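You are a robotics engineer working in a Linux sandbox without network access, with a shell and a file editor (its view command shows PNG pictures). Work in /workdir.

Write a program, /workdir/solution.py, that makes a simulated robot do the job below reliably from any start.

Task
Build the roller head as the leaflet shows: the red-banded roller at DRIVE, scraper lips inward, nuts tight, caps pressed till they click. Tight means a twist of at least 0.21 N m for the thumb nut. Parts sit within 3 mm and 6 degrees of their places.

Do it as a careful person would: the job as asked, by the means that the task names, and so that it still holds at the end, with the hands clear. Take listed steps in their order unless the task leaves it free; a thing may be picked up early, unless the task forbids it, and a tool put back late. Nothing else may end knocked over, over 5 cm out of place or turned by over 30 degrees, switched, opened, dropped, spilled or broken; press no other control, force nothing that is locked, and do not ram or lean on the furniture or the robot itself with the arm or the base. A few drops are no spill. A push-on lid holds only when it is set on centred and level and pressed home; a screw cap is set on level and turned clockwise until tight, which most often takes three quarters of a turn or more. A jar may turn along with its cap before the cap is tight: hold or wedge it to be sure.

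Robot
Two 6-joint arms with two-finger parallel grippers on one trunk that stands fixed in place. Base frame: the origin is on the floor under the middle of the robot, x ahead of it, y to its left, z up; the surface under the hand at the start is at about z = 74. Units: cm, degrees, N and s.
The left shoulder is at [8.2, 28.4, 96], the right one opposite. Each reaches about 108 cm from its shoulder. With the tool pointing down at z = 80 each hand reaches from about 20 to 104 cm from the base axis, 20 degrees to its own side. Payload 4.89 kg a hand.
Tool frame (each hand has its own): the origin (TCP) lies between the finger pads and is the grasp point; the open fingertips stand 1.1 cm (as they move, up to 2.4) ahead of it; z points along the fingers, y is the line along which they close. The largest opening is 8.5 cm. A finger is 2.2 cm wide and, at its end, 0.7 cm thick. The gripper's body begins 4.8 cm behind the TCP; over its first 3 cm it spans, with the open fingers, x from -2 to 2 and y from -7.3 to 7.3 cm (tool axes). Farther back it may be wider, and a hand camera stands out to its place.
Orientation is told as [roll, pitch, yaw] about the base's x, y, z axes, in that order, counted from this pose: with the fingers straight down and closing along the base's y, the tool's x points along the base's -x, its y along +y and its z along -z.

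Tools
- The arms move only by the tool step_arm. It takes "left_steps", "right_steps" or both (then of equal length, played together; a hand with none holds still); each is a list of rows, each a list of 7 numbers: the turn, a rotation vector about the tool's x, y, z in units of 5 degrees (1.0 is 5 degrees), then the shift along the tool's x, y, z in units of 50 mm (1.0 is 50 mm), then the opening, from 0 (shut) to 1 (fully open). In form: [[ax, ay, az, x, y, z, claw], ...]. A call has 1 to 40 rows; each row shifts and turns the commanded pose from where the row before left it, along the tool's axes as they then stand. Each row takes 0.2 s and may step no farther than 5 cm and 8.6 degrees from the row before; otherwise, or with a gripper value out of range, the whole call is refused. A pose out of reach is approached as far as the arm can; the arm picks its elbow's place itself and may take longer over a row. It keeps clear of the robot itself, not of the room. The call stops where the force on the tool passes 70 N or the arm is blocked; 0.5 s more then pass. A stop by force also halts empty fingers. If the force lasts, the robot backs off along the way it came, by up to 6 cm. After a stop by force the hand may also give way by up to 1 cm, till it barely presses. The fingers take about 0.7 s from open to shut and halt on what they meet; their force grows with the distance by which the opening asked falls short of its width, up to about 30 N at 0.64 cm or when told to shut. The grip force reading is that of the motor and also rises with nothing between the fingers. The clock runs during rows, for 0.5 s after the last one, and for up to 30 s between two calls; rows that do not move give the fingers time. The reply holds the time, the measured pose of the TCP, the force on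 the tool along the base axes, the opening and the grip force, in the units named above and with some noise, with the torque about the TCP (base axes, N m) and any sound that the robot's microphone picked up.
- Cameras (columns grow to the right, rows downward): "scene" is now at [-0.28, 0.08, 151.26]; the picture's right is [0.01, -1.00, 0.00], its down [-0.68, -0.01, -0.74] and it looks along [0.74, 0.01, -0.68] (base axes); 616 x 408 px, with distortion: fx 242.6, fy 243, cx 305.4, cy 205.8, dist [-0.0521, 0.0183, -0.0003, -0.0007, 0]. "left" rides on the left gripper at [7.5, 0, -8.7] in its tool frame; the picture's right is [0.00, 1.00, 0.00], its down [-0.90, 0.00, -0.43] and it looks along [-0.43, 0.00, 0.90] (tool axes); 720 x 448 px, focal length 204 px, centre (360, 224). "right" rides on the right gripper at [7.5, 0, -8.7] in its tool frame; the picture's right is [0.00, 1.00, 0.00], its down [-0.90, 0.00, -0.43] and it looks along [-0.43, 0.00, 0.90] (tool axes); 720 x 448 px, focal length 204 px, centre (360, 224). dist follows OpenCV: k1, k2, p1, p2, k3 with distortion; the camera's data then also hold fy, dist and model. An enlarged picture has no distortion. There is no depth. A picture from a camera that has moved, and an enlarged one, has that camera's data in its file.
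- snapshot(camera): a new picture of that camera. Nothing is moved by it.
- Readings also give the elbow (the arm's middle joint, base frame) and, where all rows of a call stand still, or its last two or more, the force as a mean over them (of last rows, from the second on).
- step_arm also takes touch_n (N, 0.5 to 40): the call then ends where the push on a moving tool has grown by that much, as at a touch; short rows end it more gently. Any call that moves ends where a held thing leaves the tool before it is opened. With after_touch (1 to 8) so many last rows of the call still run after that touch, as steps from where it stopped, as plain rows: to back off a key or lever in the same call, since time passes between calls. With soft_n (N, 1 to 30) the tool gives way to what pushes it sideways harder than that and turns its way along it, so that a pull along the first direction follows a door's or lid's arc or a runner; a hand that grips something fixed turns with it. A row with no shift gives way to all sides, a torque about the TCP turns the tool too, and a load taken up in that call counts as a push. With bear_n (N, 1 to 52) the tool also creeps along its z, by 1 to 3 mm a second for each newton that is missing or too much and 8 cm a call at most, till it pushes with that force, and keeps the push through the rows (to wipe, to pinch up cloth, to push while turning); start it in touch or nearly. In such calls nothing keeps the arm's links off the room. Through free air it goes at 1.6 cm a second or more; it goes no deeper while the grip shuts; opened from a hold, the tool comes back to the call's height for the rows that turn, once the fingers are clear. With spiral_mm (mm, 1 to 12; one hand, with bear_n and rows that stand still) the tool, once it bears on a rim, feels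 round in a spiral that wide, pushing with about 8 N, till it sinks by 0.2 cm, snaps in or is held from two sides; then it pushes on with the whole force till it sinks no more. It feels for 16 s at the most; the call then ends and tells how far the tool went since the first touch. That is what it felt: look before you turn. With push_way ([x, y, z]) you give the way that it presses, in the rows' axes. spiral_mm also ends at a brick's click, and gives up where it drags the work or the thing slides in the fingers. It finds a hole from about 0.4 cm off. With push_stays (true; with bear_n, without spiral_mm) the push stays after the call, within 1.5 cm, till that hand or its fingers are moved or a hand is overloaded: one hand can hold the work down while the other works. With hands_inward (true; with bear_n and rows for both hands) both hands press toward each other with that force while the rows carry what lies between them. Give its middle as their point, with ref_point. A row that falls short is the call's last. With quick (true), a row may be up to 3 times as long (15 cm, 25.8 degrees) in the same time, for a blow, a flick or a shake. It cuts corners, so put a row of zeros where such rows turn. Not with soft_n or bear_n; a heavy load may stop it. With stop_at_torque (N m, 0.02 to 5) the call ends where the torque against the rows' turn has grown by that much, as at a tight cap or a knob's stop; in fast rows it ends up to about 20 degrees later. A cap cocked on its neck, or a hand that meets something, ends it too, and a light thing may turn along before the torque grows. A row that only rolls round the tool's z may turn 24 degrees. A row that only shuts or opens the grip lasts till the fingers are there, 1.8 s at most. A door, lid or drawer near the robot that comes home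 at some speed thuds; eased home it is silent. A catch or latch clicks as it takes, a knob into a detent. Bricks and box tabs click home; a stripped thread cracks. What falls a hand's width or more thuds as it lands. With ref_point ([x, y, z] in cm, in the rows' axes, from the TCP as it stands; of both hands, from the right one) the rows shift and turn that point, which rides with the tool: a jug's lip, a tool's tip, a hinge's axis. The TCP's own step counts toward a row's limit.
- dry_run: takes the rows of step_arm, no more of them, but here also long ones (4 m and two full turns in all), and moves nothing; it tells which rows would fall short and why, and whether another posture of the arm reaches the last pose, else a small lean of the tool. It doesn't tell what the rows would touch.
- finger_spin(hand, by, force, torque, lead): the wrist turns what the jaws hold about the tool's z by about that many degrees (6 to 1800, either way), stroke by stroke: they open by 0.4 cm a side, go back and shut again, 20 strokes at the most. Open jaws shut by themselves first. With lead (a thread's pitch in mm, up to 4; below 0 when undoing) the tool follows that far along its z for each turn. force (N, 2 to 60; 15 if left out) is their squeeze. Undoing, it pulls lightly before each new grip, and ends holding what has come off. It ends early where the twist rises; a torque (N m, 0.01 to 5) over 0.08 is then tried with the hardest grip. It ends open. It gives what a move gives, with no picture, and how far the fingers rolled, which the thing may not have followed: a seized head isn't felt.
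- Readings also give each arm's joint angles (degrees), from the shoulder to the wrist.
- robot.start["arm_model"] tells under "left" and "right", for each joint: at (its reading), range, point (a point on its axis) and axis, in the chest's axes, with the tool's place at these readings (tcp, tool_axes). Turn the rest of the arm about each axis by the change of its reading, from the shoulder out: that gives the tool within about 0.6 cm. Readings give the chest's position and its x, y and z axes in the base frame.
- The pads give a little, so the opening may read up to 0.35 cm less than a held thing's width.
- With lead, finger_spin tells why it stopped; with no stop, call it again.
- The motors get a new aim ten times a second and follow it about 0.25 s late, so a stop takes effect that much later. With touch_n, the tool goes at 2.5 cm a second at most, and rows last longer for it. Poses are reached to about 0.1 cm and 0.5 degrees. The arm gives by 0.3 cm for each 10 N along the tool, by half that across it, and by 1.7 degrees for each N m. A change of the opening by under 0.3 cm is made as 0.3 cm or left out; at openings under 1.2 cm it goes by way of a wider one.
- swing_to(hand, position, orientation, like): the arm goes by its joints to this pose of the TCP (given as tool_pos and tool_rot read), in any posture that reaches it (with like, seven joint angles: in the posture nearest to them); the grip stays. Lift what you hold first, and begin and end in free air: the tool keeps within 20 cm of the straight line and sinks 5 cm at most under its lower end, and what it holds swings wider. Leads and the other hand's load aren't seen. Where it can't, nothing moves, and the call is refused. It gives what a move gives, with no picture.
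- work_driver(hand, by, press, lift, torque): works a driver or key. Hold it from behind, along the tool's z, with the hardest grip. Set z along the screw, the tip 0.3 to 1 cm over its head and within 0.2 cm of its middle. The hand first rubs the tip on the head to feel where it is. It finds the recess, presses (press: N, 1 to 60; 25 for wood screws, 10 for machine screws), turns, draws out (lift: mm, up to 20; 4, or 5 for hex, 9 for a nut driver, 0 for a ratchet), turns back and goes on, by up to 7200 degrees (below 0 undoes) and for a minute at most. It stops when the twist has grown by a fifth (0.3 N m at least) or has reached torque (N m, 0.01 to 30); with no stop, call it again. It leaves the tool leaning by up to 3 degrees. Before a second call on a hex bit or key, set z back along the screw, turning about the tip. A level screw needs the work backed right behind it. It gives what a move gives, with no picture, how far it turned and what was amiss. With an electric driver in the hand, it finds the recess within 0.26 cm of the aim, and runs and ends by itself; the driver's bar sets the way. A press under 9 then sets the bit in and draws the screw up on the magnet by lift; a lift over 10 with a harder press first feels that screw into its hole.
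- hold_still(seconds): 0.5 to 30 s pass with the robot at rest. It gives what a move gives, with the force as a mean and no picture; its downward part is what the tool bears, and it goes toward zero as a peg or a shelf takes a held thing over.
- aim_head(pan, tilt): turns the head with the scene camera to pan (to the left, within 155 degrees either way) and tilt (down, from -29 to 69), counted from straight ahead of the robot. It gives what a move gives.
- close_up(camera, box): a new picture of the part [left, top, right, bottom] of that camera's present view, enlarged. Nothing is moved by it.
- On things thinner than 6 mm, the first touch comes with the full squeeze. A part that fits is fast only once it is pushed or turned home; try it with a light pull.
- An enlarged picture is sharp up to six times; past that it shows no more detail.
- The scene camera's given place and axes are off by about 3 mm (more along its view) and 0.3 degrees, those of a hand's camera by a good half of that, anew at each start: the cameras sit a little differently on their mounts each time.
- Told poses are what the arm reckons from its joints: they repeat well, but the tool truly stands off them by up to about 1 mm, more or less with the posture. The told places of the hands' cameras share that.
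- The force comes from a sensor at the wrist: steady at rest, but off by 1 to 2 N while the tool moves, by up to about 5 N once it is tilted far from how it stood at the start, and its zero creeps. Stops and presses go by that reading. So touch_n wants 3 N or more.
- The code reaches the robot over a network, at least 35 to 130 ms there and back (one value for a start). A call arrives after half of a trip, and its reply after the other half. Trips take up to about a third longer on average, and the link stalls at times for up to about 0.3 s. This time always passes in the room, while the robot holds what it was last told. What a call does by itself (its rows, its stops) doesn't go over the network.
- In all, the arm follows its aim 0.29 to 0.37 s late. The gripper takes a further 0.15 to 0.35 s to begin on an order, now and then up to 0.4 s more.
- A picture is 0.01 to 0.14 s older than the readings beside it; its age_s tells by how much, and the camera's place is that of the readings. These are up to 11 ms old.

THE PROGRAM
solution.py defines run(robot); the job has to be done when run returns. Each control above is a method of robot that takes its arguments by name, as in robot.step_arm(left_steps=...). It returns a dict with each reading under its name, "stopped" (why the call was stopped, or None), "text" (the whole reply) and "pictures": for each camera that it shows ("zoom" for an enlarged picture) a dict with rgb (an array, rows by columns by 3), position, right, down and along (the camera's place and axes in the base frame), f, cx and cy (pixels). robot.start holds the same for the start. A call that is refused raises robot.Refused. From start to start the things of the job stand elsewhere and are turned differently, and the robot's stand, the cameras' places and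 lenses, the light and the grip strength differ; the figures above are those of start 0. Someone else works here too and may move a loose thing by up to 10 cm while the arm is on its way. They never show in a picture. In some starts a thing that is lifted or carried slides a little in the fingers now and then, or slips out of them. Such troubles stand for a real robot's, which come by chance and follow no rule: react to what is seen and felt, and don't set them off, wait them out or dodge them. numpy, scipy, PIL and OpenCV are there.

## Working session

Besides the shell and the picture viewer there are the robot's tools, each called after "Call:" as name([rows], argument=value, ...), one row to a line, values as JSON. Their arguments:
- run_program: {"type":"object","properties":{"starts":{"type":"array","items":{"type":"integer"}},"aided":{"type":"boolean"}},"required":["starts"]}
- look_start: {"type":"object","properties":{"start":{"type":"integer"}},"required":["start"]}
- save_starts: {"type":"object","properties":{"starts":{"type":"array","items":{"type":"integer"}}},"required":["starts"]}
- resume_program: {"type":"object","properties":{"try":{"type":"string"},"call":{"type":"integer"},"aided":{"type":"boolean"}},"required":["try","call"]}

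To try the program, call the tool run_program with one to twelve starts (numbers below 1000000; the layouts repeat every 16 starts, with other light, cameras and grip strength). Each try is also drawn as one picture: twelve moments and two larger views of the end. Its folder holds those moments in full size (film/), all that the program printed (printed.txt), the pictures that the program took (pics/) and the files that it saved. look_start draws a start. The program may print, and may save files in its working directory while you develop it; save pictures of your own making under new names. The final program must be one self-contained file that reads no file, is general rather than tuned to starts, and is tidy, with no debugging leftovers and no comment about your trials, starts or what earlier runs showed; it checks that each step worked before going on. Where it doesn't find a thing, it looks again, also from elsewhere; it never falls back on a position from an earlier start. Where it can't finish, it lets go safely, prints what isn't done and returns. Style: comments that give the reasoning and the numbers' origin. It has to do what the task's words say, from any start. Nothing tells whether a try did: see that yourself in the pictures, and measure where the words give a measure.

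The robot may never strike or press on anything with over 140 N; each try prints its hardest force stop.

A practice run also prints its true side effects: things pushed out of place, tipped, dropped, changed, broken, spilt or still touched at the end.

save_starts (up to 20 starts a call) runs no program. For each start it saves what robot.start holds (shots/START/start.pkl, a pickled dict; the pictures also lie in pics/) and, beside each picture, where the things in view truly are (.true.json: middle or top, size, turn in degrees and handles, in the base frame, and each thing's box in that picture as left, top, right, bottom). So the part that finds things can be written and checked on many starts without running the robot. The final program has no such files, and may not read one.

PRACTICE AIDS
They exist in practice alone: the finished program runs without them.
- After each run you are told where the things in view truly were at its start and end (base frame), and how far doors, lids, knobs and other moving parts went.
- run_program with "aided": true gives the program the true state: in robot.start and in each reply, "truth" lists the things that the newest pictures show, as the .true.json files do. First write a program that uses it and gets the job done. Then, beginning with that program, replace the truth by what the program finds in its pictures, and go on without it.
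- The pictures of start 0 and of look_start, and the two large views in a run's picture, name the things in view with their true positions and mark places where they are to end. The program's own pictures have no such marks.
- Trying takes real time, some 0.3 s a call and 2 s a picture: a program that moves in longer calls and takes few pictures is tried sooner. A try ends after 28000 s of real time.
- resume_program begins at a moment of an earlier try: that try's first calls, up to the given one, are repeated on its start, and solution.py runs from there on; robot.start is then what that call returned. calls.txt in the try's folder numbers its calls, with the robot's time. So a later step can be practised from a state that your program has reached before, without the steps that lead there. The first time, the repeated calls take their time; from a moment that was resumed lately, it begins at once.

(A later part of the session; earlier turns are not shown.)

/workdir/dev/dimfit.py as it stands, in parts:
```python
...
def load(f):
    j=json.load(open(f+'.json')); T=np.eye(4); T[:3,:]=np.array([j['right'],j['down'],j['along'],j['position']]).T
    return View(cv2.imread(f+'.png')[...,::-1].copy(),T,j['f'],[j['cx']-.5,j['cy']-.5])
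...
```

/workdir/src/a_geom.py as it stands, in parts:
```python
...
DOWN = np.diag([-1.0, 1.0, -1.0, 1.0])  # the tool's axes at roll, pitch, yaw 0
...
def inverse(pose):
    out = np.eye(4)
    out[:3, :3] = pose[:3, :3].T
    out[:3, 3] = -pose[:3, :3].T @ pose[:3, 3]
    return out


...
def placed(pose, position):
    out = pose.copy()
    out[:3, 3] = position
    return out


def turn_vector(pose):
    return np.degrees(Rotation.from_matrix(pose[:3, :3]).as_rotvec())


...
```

```bash
cd /workdir && cat src/d_parts.py src/e_view.py
```

```text
# ---------------------------------------------------------------------------
# The kit.  Sizes were measured by fitting these models to close-up pictures.
# Every part's z points up as built, from its underside.  The frame's x points toward DRIVE.
# ---------------------------------------------------------------------------

AXLE, POST = 2.6, 8.0  # distance of the roller axes and of the posts from the frame's middle
BASE_TOP, SHOULDER, STUD_TOP = 2.2, 12.1, 14.6
PLATE_TOP = SHOULDER + 1.0
ROLLER_FOOT = BASE_TOP + 0.8 - 1.6  # the barrel rests on the bush's flange
SQUARE_FOOT = 12.6  # on a roller, where the square for the gears begins
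TOOTH = 360 / 16
MAT_TOP = 0.8


def toothed(count, flank):
    """The outline of a wheel whose tooth has these (radius, half width) pairs."""
    half = [(np.sqrt(radius ** 2 - width ** 2), width, 0) for radius, width in flank]
    tooth = [(x, -y, 0) for x, y, _ in half] + half[::-1]
    return np.concatenate([apply(turn(Z, 360 * i / count), tooth)[:, :2] for i in range(count)])


def frame_shape():
    shape = Shape(0.15)
    shape.prism(rectangle(20, 9), 1.0, BASE_TOP)
    shape.solids.append(Prism(rectangle(19, 8), 0, 1.0))
    for end in (1, -1):
        shape.ring(1.0, BASE_TOP, 1, end * AXLE)
        shape.prism(rectangle(1.2, 1.2, end * POST), BASE_TOP, SHOULDER)
        shape.drum(0.38, SHOULDER, STUD_TOP, end * POST, bevel=(None, 0.1))
    return shape


def bush_shape():
    shape = Shape(0.07)
    shape.drum(0.9, 0, 1.0, bevel=(0.1, None))
    shape.drum(1.3, 1.0, 1.8, bevel=(0, 0.04))
    shape.ring(0.75, 1.8, 1)
    shape.bore(0.62, 1.67, 1, 1.8)
    shape.bore(0.62, 0.12, -1, 0)
    return shape


def roller_shape(square_top, banded):
    shape = Shape(0.1)
    shape.drum(0.6, 0, 1.6, bevel=(0.1, None))
    shape.drum(2.5, 1.6, 10.6, bevel=(0.1, 0.1))
    shape.drum(0.6, 10.6, SQUARE_FOOT, bevel=(None, 0.09))
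    shape.prism(rectangle(0.83, 0.83), SQUARE_FOOT, square_top)
    shape.drum(0.3, square_top, square_top + 1, bevel=(None, 0.07))
    for z in (2.1, 2.5, 9.7, 10.1) if banded else ():
        shape.ring(2.5, z, 0)
    return shape


def scraper_shape():
    """The lip points along x; the two ends are alike."""
    shape = Shape(0.12)
    body, lip = rectangle(2, 2), np.array([[1, -0.5], [2.76, -0.09], [2.76, 0.09], [1, 0.5]])
    shape.prism(np.concatenate([body[:4], lip]), 0, 9.6, solid=False)
    shape.solids += [Prism(body, 0, 9.6), Prism(lip, 0, 9.6)]
    shape.loop(rectangle(1.25, 1.25), 0, -1)
    shape.loop(rectangle(1.25, 1.25), 9.6, 1)
    return shape


def plate_shape():
    shape = Shape(0.12)
    shape.prism(rectangle(19.4, 5.4), 0, 1.0)
    for end, (z, facing) in itertools.product((1, -1), ((0, -1), (1.0, 1))):
        shape.ring(0.99, z, facing, end * AXLE)
        shape.ring(0.52, z, facing, end * POST)
    return shape


def nut_shape():
    shape = Shape(0.07)
    shape.drum(0.85, 0, 0.4, bevel=(0, None))
    shape.drum(1.4, 0.4, 1.6, bevel=(0.1, 0.1))
    shape.ring(0.46, 1.6, 1)
    shape.ring(0.46, 0, -1)
    return shape


def wheel_shape(outline, thickness, hub, bevel):
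    """A gear or the sprocket: a toothed disc, a hub on top and a square bore."""
    shape = Shape(0.08)
    shape.loop(outline, thickness, 1)
    shape.loop(outline, 0, -1)
    radii = np.linalg.norm(outline, axis=1)
    shape.solids.append(Drum(radii.min(), 0, thickness))
    shape.bulk.append(Drum(radii.max(), 0, thickness))
    shape.drum(hub, thickness, 1.4, bevel=(None, bevel))
    shape.loop(rectangle(0.86, 0.86), 1.4, 1)
    shape.loop(rectangle(0.86, 0.86), 0, -1)
    return shape


def cap_shape():
    shape = Shape(0.06)
    shape.drum(0.9, 0, 1.4, bevel=(0, 0.2))
    shape.ring(0.44, 0, -1)
    shape.bore(0.32, 0.12, -1, 0)
    return shape


def mat_shape(for_rollers):
    """Either mat, x pointing away from the robot, with the holders that stand up from it."""
    shape = Shape(0.3)
    shape.prism(rectangle(26, 26), 0, MAT_TOP)
    for end in (1, -1):
        if for_rollers:
            shape.drum(1.55, MAT_TOP, MAT_TOP + 1.4, 9.0, 5.3 * end, bevel=(None, 0))
            shape.prism(rectangle(1, 1, -1.5, 1.5 + 5.5 * end), MAT_TOP, MAT_TOP + 1.5)
        else:
            shape.prism(rectangle(7.4, 0.8, 8.0, 5.2 * end), MAT_TOP, MAT_TOP + 1.0)
    return shape


class Kind:
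    """A sort of part.

    repeat   degrees after which it looks the same about its axis (0: it is round)
    grips    (height on its axis, width, bearings of the closing line or None for any,
              how far the fingertips may pass that point)
    """

    def __init__(self, name, shape, colour, repeat, grips):
        self.name, self.shape, self.colour, self.repeat, self.grips = name, shape, colour, repeat, grips
        self.hull = shape.corners()
        self.height = self.hull[:, 2].max()
        self.middle = Z * self.height / 2
        self.radius = np.linalg.norm(self.hull - self.middle, axis=1).max()
        self.skin = shape.skin()


def roller_kind(name, square_top, banded):
    return Kind(name, roller_shape(square_top, banded), "white", 90,
                [(12.0, 1.2, None, (0.4, 0.9)), (8.0, 5.0, None, (0.9,)), (6.3, 5.0, None, (0.9,))])


FRAME = Kind("frame", frame_shape(), "white", 180, [])
BUSH = Kind("bush", bush_shape(), "bronze", 0, [(1.4, 2.6, None, (0.15, 0.35, 0.6))])
DRIVE = roller_kind("drive roller", 15.4, True)
IDLE = roller_kind("idle roller", 14.0, False)
SCRAPER = Kind("scraper", scraper_shape(), "blue", 360, [])
PLATE = Kind("plate", plate_shape(), "white", 180, [])
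NUT = Kind("nut", nut_shape(), "black", 0, [(1.0, 2.8, None, (0.15, 0.4, 0.6))])
GEAR = Kind("gear", wheel_shape(toothed(16, [(2.2, 0.27), (2.6, 0.2), (2.9, 0.095)]), 1.0, 1.3, 0),
            "cream", 90, [])
SPROCKET = Kind("sprocket", wheel_shape(toothed(13, [(1.75, 0.31), (2.2, 0.09)]), 0.4, 1.2, 0.06),
                "black", 360, [])
RED_CAP = Kind("red cap", cap_shape(), "red", 0, [(0.7, 1.8, None, (0.1, 0.3, 0.5))])
GREEN_CAP = Kind("green cap", RED_CAP.shape, "green", 0, RED_CAP.grips)


# ---------------------------------------------------------------------------
# Pictures, and fitting a shape's edges to them
# ---------------------------------------------------------------------------

def sample(image, pixels):
    """Bilinear values at an array of pixel positions."""
    flat = np.asarray(pixels, np.float32).reshape(-1, 2)
    pad = -len(flat) % 256  # remap wants a map with short sides
    grid = np.concatenate([flat, np.zeros((pad, 2), np.float32)]).reshape(-1, 256, 2)
    values = cv2.remap(image, grid, None, cv2.INTER_LINEAR, borderMode=cv2.BORDER_REPLICATE)
    return values.reshape(len(flat) + pad, -1)[:len(flat)].reshape(*np.shape(pixels)[:-1], -1)


class View:
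    """An undistorted picture with its camera, and the (shape, pose) pairs that block its sight."""

    def __init__(self, rgb, pose, focal, centre, blockers=()):
        self.rgb, self.focal, self.centre = rgb, focal, np.array(centre, float)
        self.pose, self.blockers = pose, list(blockers)
        self.size = np.array(rgb.shape[1::-1])
        self._slopes = {}

    @property
    def eye(self):
        return self.pose[:3, 3]

    def project(self, points):
        local = (np.asarray(points, float) - self.eye) @ self.pose[:3, :3]
        return local[..., :2] / np.maximum(local[..., 2:], 0.5) * self.focal + self.centre

    def scale(self, point):
        """Pixels per cm at a point."""
        return self.focal / max((point - self.eye) @ self.pose[:3, 2], 0.5)

    def rays(self, pixels):
        flat = (np.asarray(pixels, float) - self.centre) / self.focal
        return np.concatenate([flat, np.ones_like(flat[..., :1])], -1) @ self.pose[:3, :3].T

    def at_height(self, pixels, z):
        rays = self.rays(pixels)
        return self.eye + rays * (z - self.eye[2]) / np.minimum(rays[..., 2:], -0.02)

    def shows(self, points, margin=4):
        pixels = self.project(points)
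        free = ((pixels > margin) & (pixels < self.size - margin)).all(-1)
        for shape, pose in self.blockers:
            back = inverse(pose)
            free[free] = ~shape.hides(apply(back, points[free]), apply(back, self.eye))
        return free

    def slopes(self, level):
        """Colour gradients of the picture halved so many times, in units of the weakest edge
        that counts: well over the grain, and about 2 % of the local brightness per pixel."""
        if level not in self._slopes:
            image = self.rgb.astype(np.float32)
            for _ in range(level):
                image = cv2.pyrDown(image)
            image = cv2.GaussianBlur(image, (0, 0), 0.7)
            pair = [cv2.Scharr(image, cv2.CV_32F, *order, scale=1 / 32)
                    for order in ((1, 0), (0, 1))]
            grain = np.quantile(np.linalg.norm(pair[0][::3, ::3], axis=-1), 0.4)
            weakest = 1.0 + 2.5 * grain + 0.015 * cv2.blur(image.mean(-1), (9, 9))
            self._slopes[level] = [slope / weakest[..., None] for slope in pair]
        return self._slopes[level]

    def edges_across(self, pixels, normals, level, reach):
        """Offsets (pixels) and weights (0 to 1) of the edges that cross each normal."""
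        steps = np.arange(-reach - 1, reach + 2)
        spots = pixels[:, None] / 2 ** level + steps[:, None] * normals[:, None]
        gx, gy = (sample(slope, spots) for slope in self.slopes(level))
        nx, ny = normals[:, 0, None, None], normals[:, 1, None, None]
        across = np.linalg.norm(gx * nx + gy * ny, axis=-1)
        along = np.linalg.norm(gy * nx - gx * ny, axis=-1)[:, 1:-1]
        before, peak, after = across[:, :-2], across[:, 1:-1], across[:, 2:]
        fine = 0.5 * (before - after) / np.minimum(before + after - 2 * peak, -1e-6)
        power = np.maximum(peak ** 2 - 4 * along ** 2, 0)  # within 27 degrees of the model's edge
        weights = np.where((peak > before) & (peak >= after), power / (power + 1), 0)
        return (steps[1:-1] + np.clip(fine, -0.5, 0.5)) * 2 ** level, weights

    def outline(self, shape, pose, limit):
        """At most limit edge points of a shape that show here, with their pixels and normals."""
        points, tangents = shape.seen_from(apply(inverse(pose), self.eye))
        points, tangents = apply(pose, points), tangents @ pose[:3, :3].T
        whole = len(points)
        if whole > limit:
            keep = np.linspace(0, whole - 1, limit).astype(int)
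            points, tangents = points[keep], tangents[keep]
        pixels = self.project(points)
        ahead = self.project(points + 0.01 * tangents) - pixels
        keep = self.shows(points)
        share = keep.mean() if whole else 0.0
        keep &= np.linalg.norm(ahead, axis=1) > 0.002 * self.scale(pose[:3, 3])  # not end-on
        return points[keep], pixels[keep], unit(ahead[keep]) @ [[0, 1], [-1, 0]], share

    def rates(self, points, normals, pivot):
        """Pixels along each normal per cm of shift and per degree of turn about the pivot."""
        axes = self.pose[:3, :3]
        local = (points - self.eye) @ axes
        moved = np.c_[normals, -(normals * local[:, :2]).sum(1) / local[:, 2]] @ axes.T
        moved *= self.focal / local[:, 2:]
        return np.c_[moved, np.radians(np.cross(points - pivot, moved))]


def stiffness(shifts, turns, axes=np.eye(3)):
    """The information matrix of a belief with these spreads (cm, degrees) along given axes."""
    basis = np.kron(np.eye(2), axes)
    spreads = np.r_[np.broadcast_to(shifts, 3), np.broadcast_to(turns, 3)]
    return basis @ np.diag(1 / spreads ** 2) @ basis.T


def nudged(pose, change):
    return placed(turn(change[3:]) @ pose, pose[:3, 3] + change[:3])


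def difference(pose, reference):
    return np.r_[pose[:3, 3] - reference[:3, 3], turn_vector(pose @ inverse(reference))]


class Fit:
    """A shape's pose, drawn from a guess onto the edges in some views.

    Every edge sample is shared softly among the picture edges near it, and the pull narrows
    from about slack (cm) to one pixel.  score is the share of samples that end on an edge,
    share the part of the outline that could be seen, and information what the pictures tell.
    """

    def __init__(self, shape, guess, views, slack, belief, limit=500):
        self.pose, self.score, self.share = guess, 0.0, 0.0
        self.information = np.zeros((6, 6))
        scales = [view.scale(guess[:3, 3]) for view in views]
        while True:
            spreads = [max(1.0, slack * scale) for scale in scales]
            if not self._settle(shape, views, spreads, guess, belief, limit):
                self.score = 0.0
                return
            if max(spreads) <= 1.0:
                return
            slack *= 0.55

    def _settle(self, shape, views, spreads, guess, belief, limit):
        blocks, shares = [], []
        for view, spread in zip(views, spreads):
            points, pixels, normals, share = view.outline(shape, self.pose, limit)
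            shares.append(share)
            if len(points) > 12:
                level = int(np.clip(np.log2(spread / 1.5), 0, 3))
                blocks.append((view.rates(points, normals, self.pose[:3, 3]),
                               *view.edges_across(pixels, normals, level,
                                                  int(3 * spread / 2 ** level) + 1), spread))
        self.share = max(shares)
        if not blocks:
            return False
        change, offset = np.zeros(6), difference(self.pose, guess)
        for _ in range(5):
            self.information, pull, hits = np.zeros((6, 6)), np.zeros(6), []
            for rates, offsets, weights, spread in blocks:
                near = weights * np.exp(-0.5 * ((offsets - (rates @ change)[:, None]) / spread) ** 2)
                total = near.sum(1)
                target = (near * offsets).sum(1) / np.maximum(total, 1e-9)
                # Neighbouring samples err together: a view counts as 60 of them at most.
                trust = total / (total + 0.15) * min(1, 60 / len(total)) / (0.7 * spread) ** 2
                self.information += (rates.T * trust) @ rates
                pull += (rates.T * trust) @ target
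                hits.append(near.max(1))
            change = np.linalg.solve(self.information + belief, pull - belief @ offset)
        self.pose, self.score = nudged(self.pose, change), np.concatenate(hits).mean()
        return True
```

```bash
cd /workdir && cat dev/xlib.py dev/mont.py && sed -n 1,71p dev/dimfit.py && cat solution.py
```

```text
import numpy as np, time, os, sys, pickle
VERB=False
from scipy.spatial.transform import Rotation as Rot
R0=np.diag([-1.,1,-1])
def rpy2R(r): return Rot.from_euler('xyz',r,degrees=True).as_matrix()@R0
def R2rpy(R): return Rot.from_matrix(R@R0).as_euler('xyz',degrees=True)
def Rz(a): return Rot.from_euler('z',a,degrees=True).as_matrix()
def Ry(a): return Rot.from_euler('y',a,degrees=True).as_matrix()
def Rx(a): return Rot.from_euler('x',a,degrees=True).as_matrix()
def down(yaw,tilt=0): return Rz(yaw)@Ry(tilt)@R0
class X:
    def __init__(s,robot):
        s.r=robot; s.last=robot.start
        s.claw={h:min(1,s.last[h+'_opening']/8.5) for h in('left','right')}
    def pose(s,h): return np.array(s.last[h+'_tool_pos']),rpy2R(s.last[h+'_tool_rot'])
    def rows(s,h,wps,step=4.5,ang=8,claw=None):
        p,R=s.pose(h); out=[]
        if claw is not None: s.claw[h]=claw
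        for q,Q in wps:
            q=np.array(q,float); Q=R if Q is None else Q
            rv=Rot.from_matrix(R.T@Q).as_rotvec()
            n=int(max(1,np.ceil(np.linalg.norm(q-p)/step),np.ceil(np.degrees(np.linalg.norm(rv))/ang)))
            d=(q-p)/n; dR=Rot.from_rotvec(rv/n).as_matrix()
            for i in range(n):
                out.append([*(np.degrees(rv/n)/5),*(R.T@d/5),s.claw[h]]); R=R@dR
            p=q
        return [[float(x) for x in r] for r in out]
    def go(s,h,*wps,step=4.5,ang=8,claw=None,**kw):
        rows=s.rows(h,wps,step,ang,claw)
        for i in range(0,len(rows),40):
            t=time.time()
            s.last=s.r.step_arm(**{h+'_steps':rows[i:i+40]},**kw)
            if s.last['stopped']: break
        l=s.last
        if VERB: print(f"go {h} n={len(rows)} t={l['t']} real={time.time()-t:.2f} want={np.round(wps[-1][0],2)} got={l[h+'_tool_pos']} rot={l[h+'_tool_rot']} F={l[h+'_contact_force']} T={l[h+'_ft_torque']} op={l[h+'_opening']} gf={l[h+'_grip_force']} pics={list(l.get('pictures',{}))} stop={l['stopped']}")
        return l
    def cam(s,h):
        p,R=s.pose(h)
        a=np.radians(25.54)
        C=R@np.array([[0,1,0],[-np.cos(a),0,-np.sin(a)],[-np.sin(a),0,np.cos(a)]]).T
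        return p+R@[7.5,0,-8.7],C
    def zoom(s,h,pt,z=6):
        c,C=s.cam(h); v=C.T@(np.array(pt)-c); u=360+204*v[0]/v[2]; w=224+204*v[1]/v[2]
        W,H=360/z,224/z
        u=np.clip(u,W,720-W); w=np.clip(w,H,448-H)
        t=time.time()
        r=s.r.close_up(camera=h,box=[float(u-W),float(w-H),float(u+W),float(w+H)])
        p=r['pictures']['zoom']
        return p
    def look(s,h,pt,R,dist,z=6,safe=97):
        a=np.radians(25.54)
        p=np.array(pt)-R@(np.array([7.5,0,-8.7])+dist*np.array([-np.sin(a),0,np.cos(a)]))
        p0,_=s.pose(h)
        s.go(h,([p0[0],p0[1],max(safe,p0[2])],None),([p[0],p[1],max(safe,p[2])],R),(p,R))
        return s.zoom(h,pt,z)
    def grip(s,h,w,n=1):
        s.claw[h]=float(np.clip(w/8.5,0,1))
        l=s.last=s.r.step_arm(**{h+'_steps':[[0,0,0,0,0,0,s.claw[h]]]*n})
        print(f"grip {h} {w} t={l['t']} got={l[h+'_tool_pos']} F={l[h+'_contact_force']} T={l[h+'_ft_torque']} op={l[h+'_opening']} gf={l[h+'_grip_force']} stop={l['stopped']}")
        return l
    def still(s,h,t=0.5):
        l=s.last=s.r.hold_still(seconds=t)
        print(f"still {h} t={l['t']} got={l[h+'_tool_pos']} rot={l[h+'_tool_rot']} F={l[h+'_contact_force']} T={l[h+'_ft_torque']} op={l[h+'_opening']} gf={l[h+'_grip_force']}")
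        return l
    def szoom(s,pt,z=6):
        p=s.r.start['pictures']['scene']; v=np.array([p['right'],p['down'],p['along']])@(np.array(pt)-p['position'])
        u=p['cx']+p['f']*v[0]/v[2]; w=p['cy']+p['f']*v[1]/v[2]; W,H=308/z,204/z
        return s.r.close_up(camera='scene',box=[float(u-W),float(w-H),float(u+W),float(w+H)])
def truth(r,name): return [t for t in r['truth'] if name in t['name']]
import sys,cv2,numpy as np
out=sys.argv[1]; cols=int(sys.argv[2]); sc=float(sys.argv[3]); fs=sys.argv[4:]
ims=[]
for f in fs:
    im=cv2.imread(f); c=np.zeros((448,720,3),np.uint8)
    if im.shape[0]>448 or im.shape[1]>720:
        k=min(448/im.shape[0],720/im.shape[1]); im=cv2.resize(im,None,fx=k,fy=k,interpolation=cv2.INTER_AREA)
    c[:im.shape[0],:im.shape[1]]=im[:448,:720]
    c=cv2.resize(c,None,fx=sc,fy=sc,interpolation=cv2.INTER_AREA)
    cv2.putText(c,f.split('/')[-1][:-4],(3,14),0,0.5,(0,255,255),1); ims.append(c)
while len(ims)%cols: ims.append(np.zeros_like(ims[0]))
cv2.imwrite(out,np.vstack([np.hstack(ims[i:i+cols]) for i in range(0,len(ims),cols)]))
import json,sys
exec(''.join(open('src/'+f).read() for f in('a_geom.py','c_shape.py','e_view.py')))
def load(f):
    j=json.load(open(f+'.json')); T=np.eye(4); T[:3,:]=np.array([j['right'],j['down'],j['along'],j['position']]).T
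    return View(cv2.imread(f+'.png')[...,::-1].copy(),T,j['f'],[j['cx']-.5,j['cy']-.5])
def draw(v,shape,pose,k=2):
    P,px,n,_=v.outline(shape,pose,2000)
    lo=np.maximum(px.min(0)-15,0).astype(int); hi=np.minimum(px.max(0)+15,v.size).astype(int)
    k=min(620/(hi-lo)[0],520/(hi-lo)[1])
    im=cv2.resize(np.uint8(255*(v.rgb[lo[1]:hi[1],lo[0]:hi[0],::-1]/255)**.7),None,fx=k,fy=k,interpolation=cv2.INTER_CUBIC)
    for p in px: cv2.circle(im,tuple(np.round(((p-lo+.5)*k-.5)*8).astype(int)),6,(0,0,255),-1,cv2.LINE_AA,3)
    c=np.zeros((524,624,3),np.uint8); c[:im.shape[0],:im.shape[1]]=im; return c
def dimfit(make,D,free,obs,slack=0.15):
    poses=[Fit(make(D),p,[v],slack,stiffness(.25,[1,1,6])).pose for v,p in obs]
    D0=dict(D)
    for sp in (3,3,2,2,1.5,1.5,1,1,1,1):
        n=len(free); m=n+6*len(obs); H=np.zeros((m,m)); b=np.zeros(m); S=make(D); SS=[make({**D,k:D[k]+1e-6}) for k in free]; sc=[]
        for i,((v,p0),p) in enumerate(zip(obs,poses)):
            eye=apply(inverse(p),v.eye); P,Tn=S.seen_from(eye); W=apply(p,P); px=v.project(W); nr=unit(v.project(W+.01*Tn@p[:3,:3].T)-px)@[[0,1],[-1,0]]
            J=np.zeros((len(P),m)); J[:,n+6*i:n+6*i+6]=v.rates(W,nr,p[:3,3])
            for j,s in enumerate(SS):
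                P2=s.seen_from(eye)[0]
                if len(P2)==len(P): J[:,j]=np.clip(((v.project(apply(p,P2))-px)*nr).sum(1)/1e-6,-300,300)
            ok=v.shows(W); o,w=v.edges_across(px,nr,0,int(3*sp)+1); near=w*np.exp(-.5*(o/sp)**2)*ok[:,None]; t=near.sum(1); tg=(near*o).sum(1)/np.maximum(t,1e-9); tr=t/(t+.15)
            H+=(J.T*tr)@J; b+=(J.T*tr)@tg; B=stiffness(.25,[.3,.3,6])*10; s_=slice(n+6*i,n+6*i+6); H[s_,s_]+=B; b[s_]-=B@difference(p,p0); sc.append(near.max(1)[ok].mean())
        H[:n,:n]+=np.eye(n)*100; d=np.linalg.solve(H,b)
        for j,k in enumerate(free): D[k]+=d[j]
        poses=[nudged(p,d[n+6*i:n+6*i+6]) for i,p in enumerate(poses)]
    print({k:round(float(D[k]),3) for k in free},np.round(sc,2),[difference(p,o[1]).round(2).tolist() for p,o in zip(poses,obs)])
    return [draw(v,make(D),p) for (v,_),p in zip(obs,poses)]
def teeth(n,prof,ph=0):
    half=[(r*np.cos(np.arcsin(w/r)),w) for r,w in prof]; t=[(x,-w,0) for x,w in half]+[(x,w,0) for x,w in half[::-1]]
    return np.concatenate([apply(turn(Z,ph+360*i/n),t)[:,:2] for i in range(n)])
def bush(D):
    s=Shape(.08); s.drum(D['R'],D['h'],1.8,bevel=(0,D['c'])); s.drum(D['r'],0,D['h'],bevel=(D['c2'],None)); s.ring(D['b'],1.8,1); return s
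def nut(D):
    s=Shape(.08); s.drum(D['R'],0,D['h'],bevel=(D['c'],D['c'])); s.ring(D['b'],D['h'],1); return s
def cap(D):
    s=Shape(.08); s.drum(D['R'],0,D['h'],bevel=(0,D['c'])); return s
def gear(D):
    s=Shape(.08); o=teeth(16,[(D['r0'],D['w0']),(2.6,D['w1']),(D['r2'],D['w2'])]); s.loop(o,D['h'],1); s.solids.append(Drum(2.2,0,D['h'])); s.drum(D['hub'],D['h'],1.4,bevel=(None,0)); s.loop(rectangle(D['b'],D['b']),1.4,1); return s
def spro(D):
    s=Shape(.08); o=teeth(13,[(D['r0'],D['w0']),(D['r2'],D['w2'])]); s.loop(o,D['h'],1); s.solids.append(Drum(1.7,0,D['h'])); s.drum(D['hub'],D['h'],1.4,bevel=(None,D['c'])); s.loop(rectangle(D['b'],D['b']),1.4,1); return s
def scr(D):
    s=Shape(.1); s.prism(rectangle(2,2),0,9.6); s.prism(np.array([[1,-D['w']],[D['l'],-D['t']],[D['l'],D['t']],[1,D['w']]]),0,9.6); s.loop(rectangle(D['b'],D['b']),9.6,1); return s
def plate(D):
    s=Shape(.15); s.prism(rectangle(19.4,D['W']),0,D['h'])
    for g in(1,-1): s.ring(D['R'],D['h'],1,g*D['a']); s.ring(D['r'],D['h'],1,g*D['p'])
    return s
def frame(D):
    s=Shape(.12); s.prism(rectangle(20,D['W']),D['f'],2)
    for g in(1,-1):
        s.ring(D['R'],2,1,g*D['a']); s.prism(rectangle(D['s'],D['s'],g*D['p']),2,D['t']); s.drum(D['r'],D['t'],D['T'],g*D['p'],bevel=(None,D['c']))
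    return s
def roller(D):
    s=Shape(.1); s.drum(D['j'],0,D['b0'],bevel=(.1,None)); s.drum(2.5,D['b0'],D['b1'],bevel=(D['c'],D['c'])); s.drum(D['j'],D['b1'],D['s0'],bevel=(None,D['c2'])); s.prism(rectangle(D['q'],D['q']),D['s0'],D['s1']); s.drum(D['p'],D['s1'],D['T'],bevel=(None,D['c3'])); return s
def P(x,y,z,yaw=0): return placed(turn(Z,yaw),[x,y,z])
if __name__=='__main__':
    L=lambda i:load('runs/003_start0/pics/%03d_zoom'%i); ims=[]
    def do(make,D,fixed,ids,pose,slack=.15):
        print(make.__name__,end=' '); ims.extend(dimfit(make,D,[k for k in D if k not in fixed],[(L(i),pose) for i in ids],slack)[-1:])
    do(bush,dict(R=1.3,h=.9,c=.04,r=.9,c2=.05,b=.75),['R'],[35,38],P(69.4,28.9,74))
    do(nut,dict(R=1.35,h=1.6,c=.05,b=.45),['h'],[16,18],P(75.5,-5,74))
    do(cap,dict(R=.9,h=1.4,c=.2),['R'],[13],P(68.8,-24.3,74))
    do(gear,dict(r0=2.2,w0=.27,w1=.22,r2=2.9,w2=.08,h=1,hub=1.3,b=.86),['r2'],[3,6],P(85.2,-25.8,74.8,-80))
    do(spro,dict(r0=1.7,w0=.32,r2=2.17,w2=.08,h=.4,hub=1.2,b=.86,c=.04),['hub'],[8,11],P(83.8,-44.3,74,35))
    do(scr,dict(w=.42,l=2.8,t=.06,b=1.26),[],[43,40],P(84.2,40.5,74.8,-90))
    do(plate,dict(W=5.4,h=1,R=1,r=.52,a=2.6,p=8),[],[21,23],P(93.7,-24.5,75.8,-90))
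    do(frame,dict(W=9,f=.5,R=1,a=2.6,s=1.2,p=7.9,t=12,r=.38,T=14.6,c=.08),[],[26,29,28],P(83.6,3.6,74,-92))
    do(roller,dict(j=.6,b0=1.6,b1=10.5,c=.08,s0=12.55,c2=.05,q=.8,s1=15.4,p=.3,T=16.4,c3=.05),['T'],[45,47,46],P(101.7,35.9,74,124))
    cv2.imwrite('dev/a.png',np.vstack([np.hstack(ims[i:i+3]) for i in (0,3,6)]))
import numpy as np, time, os, sys, pickle
VERB=False
from scipy.spatial.transform import Rotation as Rot
R0=np.diag([-1.,1,-1])
def rpy2R(r): return Rot.from_euler('xyz',r,degrees=True).as_matrix()@R0
def R2rpy(R): return Rot.from_matrix(R@R0).as_euler('xyz',degrees=True)
def Rz(a): return Rot.from_euler('z',a,degrees=True).as_matrix()
def Ry(a): return Rot.from_euler('y',a,degrees=True).as_matrix()
def Rx(a): return Rot.from_euler('x',a,degrees=True).as_matrix()
def down(yaw,tilt=0): return Rz(yaw)@Ry(tilt)@R0
class X:
    def __init__(s,robot):
        s.r=robot; s.last=robot.start
        s.claw={h:min(1,s.last[h+'_opening']/8.5) for h in('left','right')}
    def pose(s,h): return np.array(s.last[h+'_tool_pos']),rpy2R(s.last[h+'_tool_rot'])
    def rows(s,h,wps,step=4.5,ang=8,claw=None):
        p,R=s.pose(h); out=[]
        if claw is not None: s.claw[h]=claw
        for q,Q in wps:
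            q=np.array(q,float); Q=R if Q is None else Q
            rv=Rot.from_matrix(R.T@Q).as_rotvec()
            n=int(max(1,np.ceil(np.linalg.norm(q-p)/step),np.ceil(np.degrees(np.linalg.norm(rv))/ang)))
            d=(q-p)/n; dR=Rot.from_rotvec(rv/n).as_matrix()
            for i in range(n):
                out.append([*(np.degrees(rv/n)/5),*(R.T@d/5),s.claw[h]]); R=R@dR
            p=q
        return [[float(x) for x in r] for r in out]
    def go(s,h,*wps,step=4.5,ang=8,claw=None,**kw):
        rows=s.rows(h,wps,step,ang,claw)
        for i in range(0,len(rows),40):
            t=time.time()
            s.last=s.r.step_arm(**{h+'_steps':rows[i:i+40]},**kw)
            if s.last['stopped']: break
        l=s.last
        if VERB: print(f"go {h} n={len(rows)} t={l['t']} real={time.time()-t:.2f} want={np.round(wps[-1][0],2)} got={l[h+'_tool_pos']} rot={l[h+'_tool_rot']} F={l[h+'_contact_force']} T={l[h+'_ft_torque']} op={l[h+'_opening']} gf={l[h+'_grip_force']} pics={list(l.get('pictures',{}))} stop={l['stopped']}")
        return l
    def cam(s,h):
        p,R=s.pose(h)
        a=np.radians(25.54)
        C=R@np.array([[0,1,0],[-np.cos(a),0,-np.sin(a)],[-np.sin(a),0,np.cos(a)]]).T
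        return p+R@[7.5,0,-8.7],C
    def zoom(s,h,pt,z=6):
        c,C=s.cam(h); v=C.T@(np.array(pt)-c); u=360+204*v[0]/v[2]; w=224+204*v[1]/v[2]
        W,H=360/z,224/z
        u=np.clip(u,W,720-W); w=np.clip(w,H,448-H)
        t=time.time()
        r=s.r.close_up(camera=h,box=[float(u-W),float(w-H),float(u+W),float(w+H)])
        p=r['pictures']['zoom']
        return p
    def look(s,h,pt,R,dist,z=6,safe=97):
        a=np.radians(25.54)
        p=np.array(pt)-R@(np.array([7.5,0,-8.7])+dist*np.array([-np.sin(a),0,np.cos(a)]))
        p0,_=s.pose(h)
        s.go(h,([p0[0],p0[1],max(safe,p0[2])],None),([p[0],p[1],max(safe,p[2])],R),(p,R))
        return s.zoom(h,pt,z)
    def grip(s,h,w,n=1):
        s.claw[h]=float(np.clip(w/8.5,0,1))
        l=s.last=s.r.step_arm(**{h+'_steps':[[0,0,0,0,0,0,s.claw[h]]]*n})
        print(f"grip {h} {w} t={l['t']} got={l[h+'_tool_pos']} F={l[h+'_contact_force']} T={l[h+'_ft_torque']} op={l[h+'_opening']} gf={l[h+'_grip_force']} stop={l['stopped']}")
        return l
    def still(s,h,t=0.5):
        l=s.last=s.r.hold_still(seconds=t)
        print(f"still {h} t={l['t']} got={l[h+'_tool_pos']} rot={l[h+'_tool_rot']} F={l[h+'_contact_force']} T={l[h+'_ft_torque']} op={l[h+'_opening']} gf={l[h+'_grip_force']}")
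        return l
    def szoom(s,pt,z=6):
        p=s.r.start['pictures']['scene']; v=np.array([p['right'],p['down'],p['along']])@(np.array(pt)-p['position'])
        u=p['cx']+p['f']*v[0]/v[2]; w=p['cy']+p['f']*v[1]/v[2]; W,H=308/z,204/z
        return s.r.close_up(camera='scene',box=[float(u-W),float(w-H),float(u+W),float(w+H)])
def truth(r,name): return [t for t in r['truth'] if name in t['name']]
def run(robot):
    x=X(robot); T=robot.start
    pickle.dump(T['truth'],open('truth.pkl','wb'))
    c=lambda t:np.array(t['centre'])
    if truth(T,'green')[0]['tilt']>45:
        x.go('left',([50,50,105],down(0)))
        p=c(truth(T,'green')[0])
        x.look('right',p,down(55-90,-25),21); x.look('right',p,down(55+90,-25),21); x.look('right',p,down(55,-25),21)
        p=c(truth(T,'nut')[0]); x.look('right',p+[0,0,0],down(0,-50),24,safe=99);
        p=c(truth(T,'frame')[0])
        x.look('right',p-[0,0,2],down(70,-20),30,3,safe=100); x.zoom('right',p+[7.9,0,5],6); x.zoom('right',p-[0,0,5],6)
        x.look('right',p-[0,0,5],down(0,0),32,4,safe=100)
        x.look('right',p-[0,0,2],down(70,-50),30,3,safe=100)
        x.look('right',[84,-34,75],down(0,0),30,2,safe=100)
        x.go('right',([50,-50,105],down(0)))
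        p=c([t for t in truth(T,'bush') if t['tilt']>90][0]); x.look('left',p,down(-60,-10),27,safe=102)
        x.look('left',[87,24,75],down(0,0),36,2,safe=102)
        x.look('left',[108,0,80],down(-75,-40),40,2,safe=104)
    else:
        x.go('right',([50,-50,105],down(0)))
        p=c(truth(T,'drive')[0]); x.look('left',p,down(16,10),26,3.5); x.look('left',p,down(16,-10),26,3.5)
        x.zoom('left',p+[7,2,-1],6); x.zoom('left',p-[7,2,1],6)
        p=c(truth(T,'idle')[0]); x.look('left',p,down(0,-10),26,3.5)
        x.look('left',[88,41,75],down(0,0),32,2,safe=100)
```

View /workdir/start0/pics/000_scene.png

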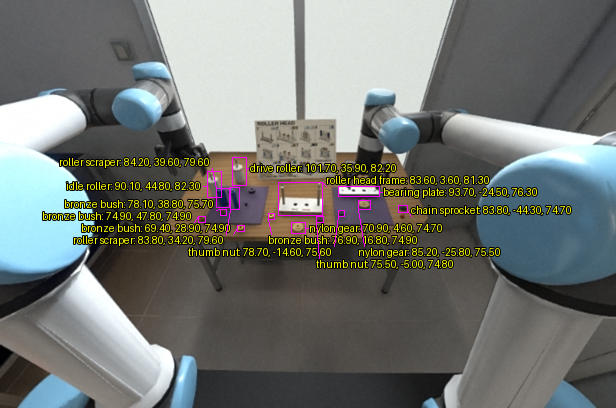

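View /workdir/dev/lay.png

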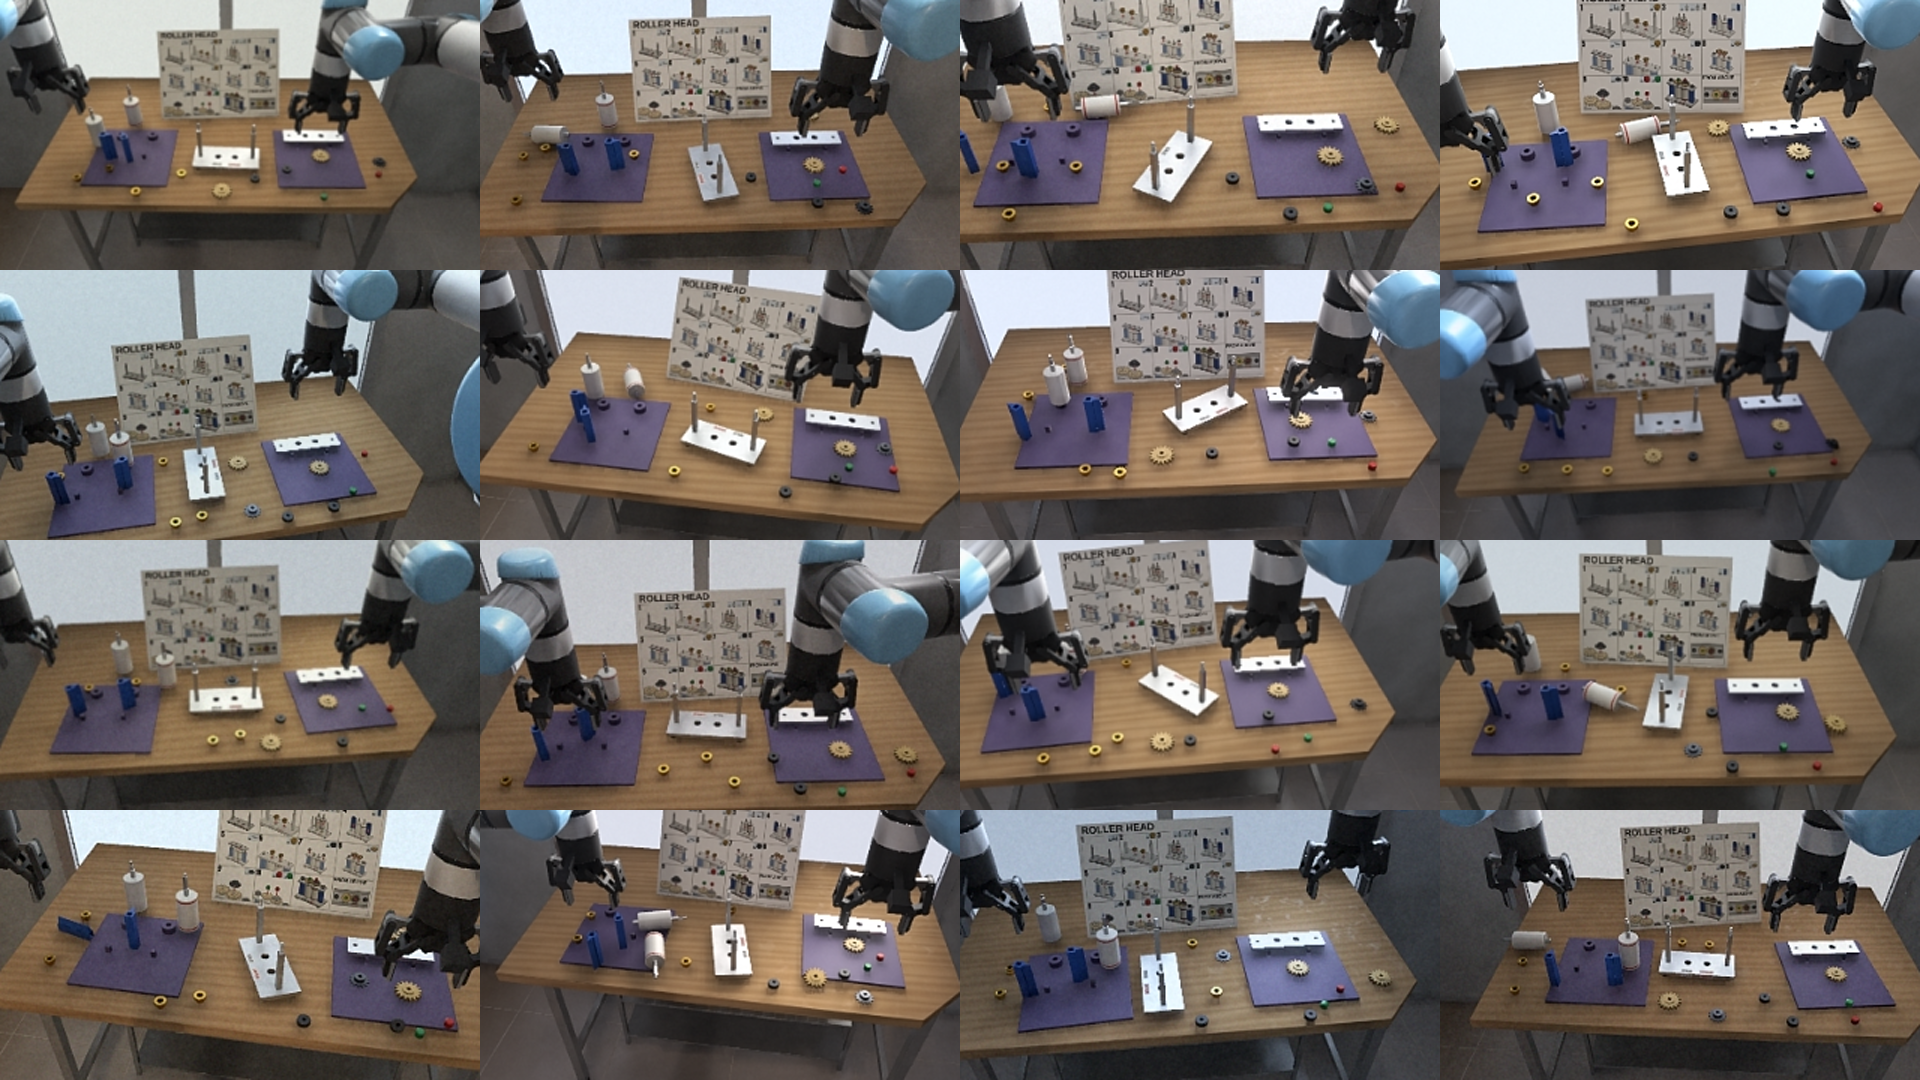

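```bash
cd /workdir && cat runs/003_start0/pics/003_zoom.json; echo; ls runs/005_start0 runs/005_start0/pics | head -50; head -c 1500 runs/005_start0/calls.txt; python -c "
import pickle
s=pickle.load(open('shots/3/start.pkl','rb'))
for k,v in s.items():
    if k not in('pictures','arm_model','text','truth'): print(k,v)
print({k:(v if k!='rgb' else v.shape) for k,v in s['pictures']['scene'].items()})
print({k:(v if k!='rgb' else v.shape) for k,v in s['pictures']['left'].items()})
print(s['arm_model']['left']['range'])
"; nproc; pip list 2>/dev/null | head -40
```

```text
{"position": [79.46, -24.33, 108.26], "right": [-0.0021, 1.0, 0.0018], "down": [0.9934, 0.0019, 0.115], "along": [0.115, 0.002, -0.9934], "f": 1020.2, "cx": 404.5, "cy": 159.5, "age_s": 0.047}
runs/005_start0:
calls.txt
data.pkl
film
film.png
pics
printed.txt
solution.py

runs/005_start0/pics:
000_left.json
000_left.png
000_right.json
000_right.png
000_scene.json
000_scene.png
006_scene.json
006_scene.png
007_zoom.json
007_zoom.png
008_zoom.json
008_zoom.png
009_zoom.json
009_zoom.png
010_zoom.json
010_zoom.png
011_zoom.json
011_zoom.png
012_zoom.json
012_zoom.png
015_zoom.json
015_zoom.png
019_zoom.json
019_zoom.png
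022_zoom.json
022_zoom.png
029_zoom.json
029_zoom.png
032_zoom.json
032_zoom.png
036_zoom.json
036_zoom.png
1 2.2 s step_arm
2 3.3 s hold_still
3 6.0 s step_arm
4 7.1 s hold_still
5 7.1 s snapshot
6 7.2 s close_up
7 7.2 s close_up
8 7.3 s close_up
9 7.4 s close_up
10 7.5 s close_up
11 7.5 s close_up
12 10.5 s step_arm
13 11.6 s hold_still
14 11.6 s close_up
15 13.7 s step_arm
16 14.8 s hold_still
17 14.8 s close_up
18 17.6 s step_arm
19 18.6 s hold_still
20 18.7 s close_up
21 21.8 s step_arm
22 22.9 s hold_still
23 25.1 s step_arm
24 26.2 s hold_still
25 26.2 s close_up
26 28.3 s step_arm
27 29.4 s hold_still
28 29.4 s close_up
29 31.4 s step_arm
30 32.4 s hold_still
31 32.5 s close_up
32 35.6 s step_arm
33 36.6 s hold_still
stopped None
t 0.0
left_tool_pos [51.67, 21.78, 105.11]
left_tool_rot [0.0, 0.0, 0.0]
left_contact_force [0.0, 0.0, 0.0]
left_ft_torque [0.0, 0.0, 0.0]
left_opening 8.51
left_grip_force 0.0
left_joint angles [8.3, 0.0, 0.0, 103.5, 103.5, 90.0, 8.3]
left_elbow [5.92, 41.31, 138.49]
right_tool_pos [63.87, -35.23, 100.19]
right_tool_rot [0.0, 0.0, 0.0]
right_contact_force [0.0, 0.0, 0.0]
right_ft_torque [0.0, 0.0, 0.0]
right_opening 8.51
right_grip_force 0.2
right_joint angles [-6.6, 13.2, 0.0, 96.1, 109.3, 90.0, -6.6]
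right_elbow [15.79, -42.41, 137.42]
chest position [0.0, -0.0, 96.0]
chest axes [[1.0, 0.0, 0.0], [0.0, 1.0, 0.0], [0.0, 0.0, 1.0]]
head pan, tilt [-7.4, 42.4]
{'position': array([ -0.34,  -1.08, 151.28]), 'right': array([-0.1291, -0.9916,  0.    ]), 'down': array([-0.6687,  0.087 , -0.7384]), 'along': array([ 0.7323, -0.0953, -0.6743]), 'f': 328.8, 'cx': 305.4, 'cy': 205.8, 'fy': 329.4, 'dist': array([-0.0521,  0.0183, -0.0003, -0.0007,  0.    ]), 'model': 'radial', 'age_s': 0.025, 'rgb': (408, 616, 3)}
{'position': array([ 44.12,  21.73, 113.91]), 'right': array([-0.e+00,  1.e+00, -5.e-04]), 'down': array([9.035e-01, 3.000e-04, 4.286e-01]), 'along': array([ 4.286e-01, -6.000e-04, -9.035e-01]), 'f': 204.0, 'cx': 360.0, 'cy': 224.0, 'age_s': 0.028, 'rgb': (448, 720, 3)}
[[-170.0, 170.0], [-95.0, 112.0], [0.0, 0.0], [2.0, 164.0], [-66.0, 273.0], [-170.0, 170.0], [-175.0, 175.0]]
2
```

```bash
cd /workdir && cat runs/005_start0/solution.py | sed -n 70,120p; cat dev/t3.py dev/t4.py
```

```text
    return np.degrees(np.arccos(np.clip(unit(a) @ unit(b), -1, 1)))


def bearing(v):
    return np.degrees(np.arctan2(v[1], v[0]))


def wrap(angle, period=360.0):
    return (angle + period / 2) % period - period / 2


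def gap(a, b):
    """Distance and angle between two poses."""
    return np.linalg.norm(a[:3, 3] - b[:3, 3]), np.linalg.norm(turn_vector(inverse(a) @ b))


def between(a, b, step=4.5, swing=8.0):
    """Evenly spaced poses after a, up to and with b."""
    distance, angle = gap(a, b)
    count = int(max(1, np.ceil(distance / step - 1e-6), np.ceil(angle / swing - 1e-6)))
    vector = turn_vector(inverse(a) @ b)
    return [placed(a @ turn(vector * k), a[:3, 3] + k * (b[:3, 3] - a[:3, 3]))
            for k in np.arange(1, count + 1) / count]


def circle(count):
    angles = 2 * np.pi * np.arange(count) / count
    return np.stack([np.cos(angles), np.sin(angles), 0 * angles], 1)


# ---------------------------------------------------------------------------
# Arm kinematics
# ---------------------------------------------------------------------------

class Linkage:
    """Closed-form kinematics of one arm, with the lengths read from the robot's arm model.

    Joint 1 swings a vertical plane, joints 2 to 4 bend in it, 5 and 6 aim and roll the tool.
    """

    def __init__(self, hand, start):
        model = start["arm_model"][hand]
        points = np.array(model["point"]) + start["chest position"]
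        tcp = np.array(model["tcp"]) + start["chest position"]
        across = unit(model["axis"][1])
        self.side = 1.0 if hand == "left" else -1.0
        self.base = points[0]

        def in_plane(a, b):
            return np.linalg.norm(np.cross(b - a, across))

import sys,pickle; sys.path.insert(0,'dev')
from dimfit import *
View.at_z=View.at_height
A=lambda i:load('runs/003_start0/pics/%03d_zoom'%i); B=lambda i:load('runs/006_start14/pics/%03d_zoom'%i); C=lambda i:load('runs/006_start13/pics/%03d_zoom'%i)
def rel(c,p):
    o=c[:,:2].mean(0); ex=unit((c[2]+c[3]-c[0]-c[1])[:2]); ey=np.array([-ex[1],ex[0]]); return ((p[:,:2]-o)@np.array([ex,ey]).T).round(2).tolist()
v=B(23); c=v.at_z(np.array([[146,50],[560,52],[502,372],[198,372]]),74.8); print('right mat',rel(c,c),'rails',rel(c,v.at_z(np.array([[287,297],[421,299]]),75.8)),'gear',rel(c,np.array([[83.7,-35,0],[93.7,-34.5,0]])))
v=C(13); c=v.at_z(np.array([[168,76],[541,70],[495,366],[227,366]]),74.8); print('left mat',rel(c,c),'pegs',rel(c,v.at_z(np.array([[448,235]]),76.2)),rel(c,v.at_z(np.array([[301,342],[422,341]]),76.2)))
v=B(29); c=v.at_z(np.array([[110,27],[465,2],[452,305],[190,318]]),74.8); print('left mat',rel(c,c),'pegs',rel(c,v.at_z(np.array([[255,178],[391,169]]),76.2)),rel(c,v.at_z(np.array([[262,286],[378,280]]),76.2)))
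v=A(40); print('peg',v.at_z(np.array([[90,181],[122,181],[122,212],[90,212]]),76.2).round(2).tolist())
def mosaic(log):
    ps=[r['pictures']['zoom'] for r in log if 'zoom' in r['pictures'] and 'hand' not in r]
    print([(p['f'],p['cx'],p['cy'],p['rgb'].shape) for p in ps])
    cx=max(p['cx'] for p in ps); cy=max(p['cy'] for p in ps); W=int(cx-min(p['cx'] for p in ps))+616; H=int(cy-min(p['cy'] for p in ps))+408
    im=np.zeros((H+2,W+2,3),np.uint8)
    for p in ps:
        x,y=int(round(cx-p['cx'])),int(round(cy-p['cy'])); h,w=p['rgb'].shape[:2]; im[y:y+h,x:x+w]=p['rgb']
    return im
s,log=pickle.load(open('runs/005_start1/data.pkl','rb')); cv2.imwrite('dev/a.png',mosaic(log)[...,::-1])
import sys,pickle,json; sys.path.insert(0,'dev')
from dimfit import *
A=lambda i:load('runs/003_start0/pics/%03d_zoom'%i); B=lambda i:load('runs/006_start14/pics/%03d_zoom'%i); C=lambda i:load('runs/006_start13/pics/%03d_zoom'%i)
def lm(D):
    s=Shape(.1507); s.prism(rectangle(26,D['W']),0,.8)
    for k in '12':
        s.drum(D['r'],.8,D['h'],D['rx'],D['ry'+k],bevel=(None,0)); s.ring(D['b'],D['h'],1,D['rx'],D['ry'+k]); s.prism(rectangle(1,1,D['px'],D['py'+k]),.8,D['ph'])
    return s
def rm(D):
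    s=Shape(.1507); s.prism(rectangle(26,D['W']),0,.8)
    for k in '12': s.prism(rectangle(D['l'],D['w'],D['x'],D['y'+k]),.8,1.8)
    return s
def g(v,px):
    c=v.at_height(np.array(px),74.8); o=c.mean(0); return P(o[0],o[1],74,bearing(c[2]+c[3]-c[0]-c[1]))
D=dict(W=26,r=1.55,h=2.2,b=.65,rx=9,ry1=5.4,ry2=-5.2,px=-1.5,py1=7,py2=-4,ph=2.3)
p1=g(C(13),[[168,76],[541,70],[495,366],[227,366]]); p2=g(B(29),[[110,27],[465,2],[452,305],[190,318]])
p1=Fit(lm(D),p1,[C(13)],.4,stiffness([1,1,.1],[.1,.1,3])).pose;p2=Fit(lm(D),p2,[B(29)],.4,stiffness([1,1,.1],[.1,.1,3])).pose
ims=dimfit(lm,D,list(D),[(C(13),p1),(C(10),p1),(B(29),p2)],.2)
D=dict(W=26,l=7.4,w=.8,x=8,y1=5.2,y2=-5.2); p=g(B(23),[[146,50],[560,52],[502,372],[198,372]])
ims2=dimfit(rm,D,['W','x','y1','y2','w'],[(B(23),p)],.3)
cv2.imwrite('dev/a.png',np.hstack([ims[1],ims[2],ims2[0]]))
```

```bash
cd /workdir && cat > /tmp/t.py <<'E'
import pickle
exec(open('src/a_geom.py').read())
for s in (0,1):
    start,log=pickle.load(open(f'runs/005_start{s}/data.pkl','rb'))
    print(type(log),len(log),type(log[-1]))
    for e in log:
        r=e[-1] if isinstance(e,tuple) else e
        p=r['pictures']['zoom']
        if p['rgb'].shape[1]!=720: continue
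        h=e[0]
        T=np.eye(4); T[:3,:3]=Rotation.from_euler('xyz',r[h+'_tool_rot'],degrees=True).as_matrix(); T=placed(T@DOWN,r[h+'_tool_pos'])
        C=np.eye(4); C[:3]=np.array([p['right'],p['down'],p['along'],p['position']]).T
        a=np.radians(25.5); M=np.eye(4); M[:3]=np.array([[0,1,0],[-np.cos(a),0,-np.sin(a)],[-np.sin(a),0,np.cos(a)],[7.5,0,-8.7]]).T
        N=T@M
        print(h,r[h+'_tool_rot'],'base',(C[:3,3]-N[:3,3]).round(2),turn_vector(C@inverse(N)).round(2),'cam',turn_vector(inverse(N)@C).round(2),p['f'],p['cx'],p['cy'])
E
python /tmp/t.py
```

```text
<class 'list'> 13 <class 'dict'>Traceback (most recent call last):
  File "/tmp/t.py", line 8, in <module>
    p=r['pictures']['zoom']
      ~~~~~~~~~~~~~^^^^^^^^
KeyError: 'zoom'
```

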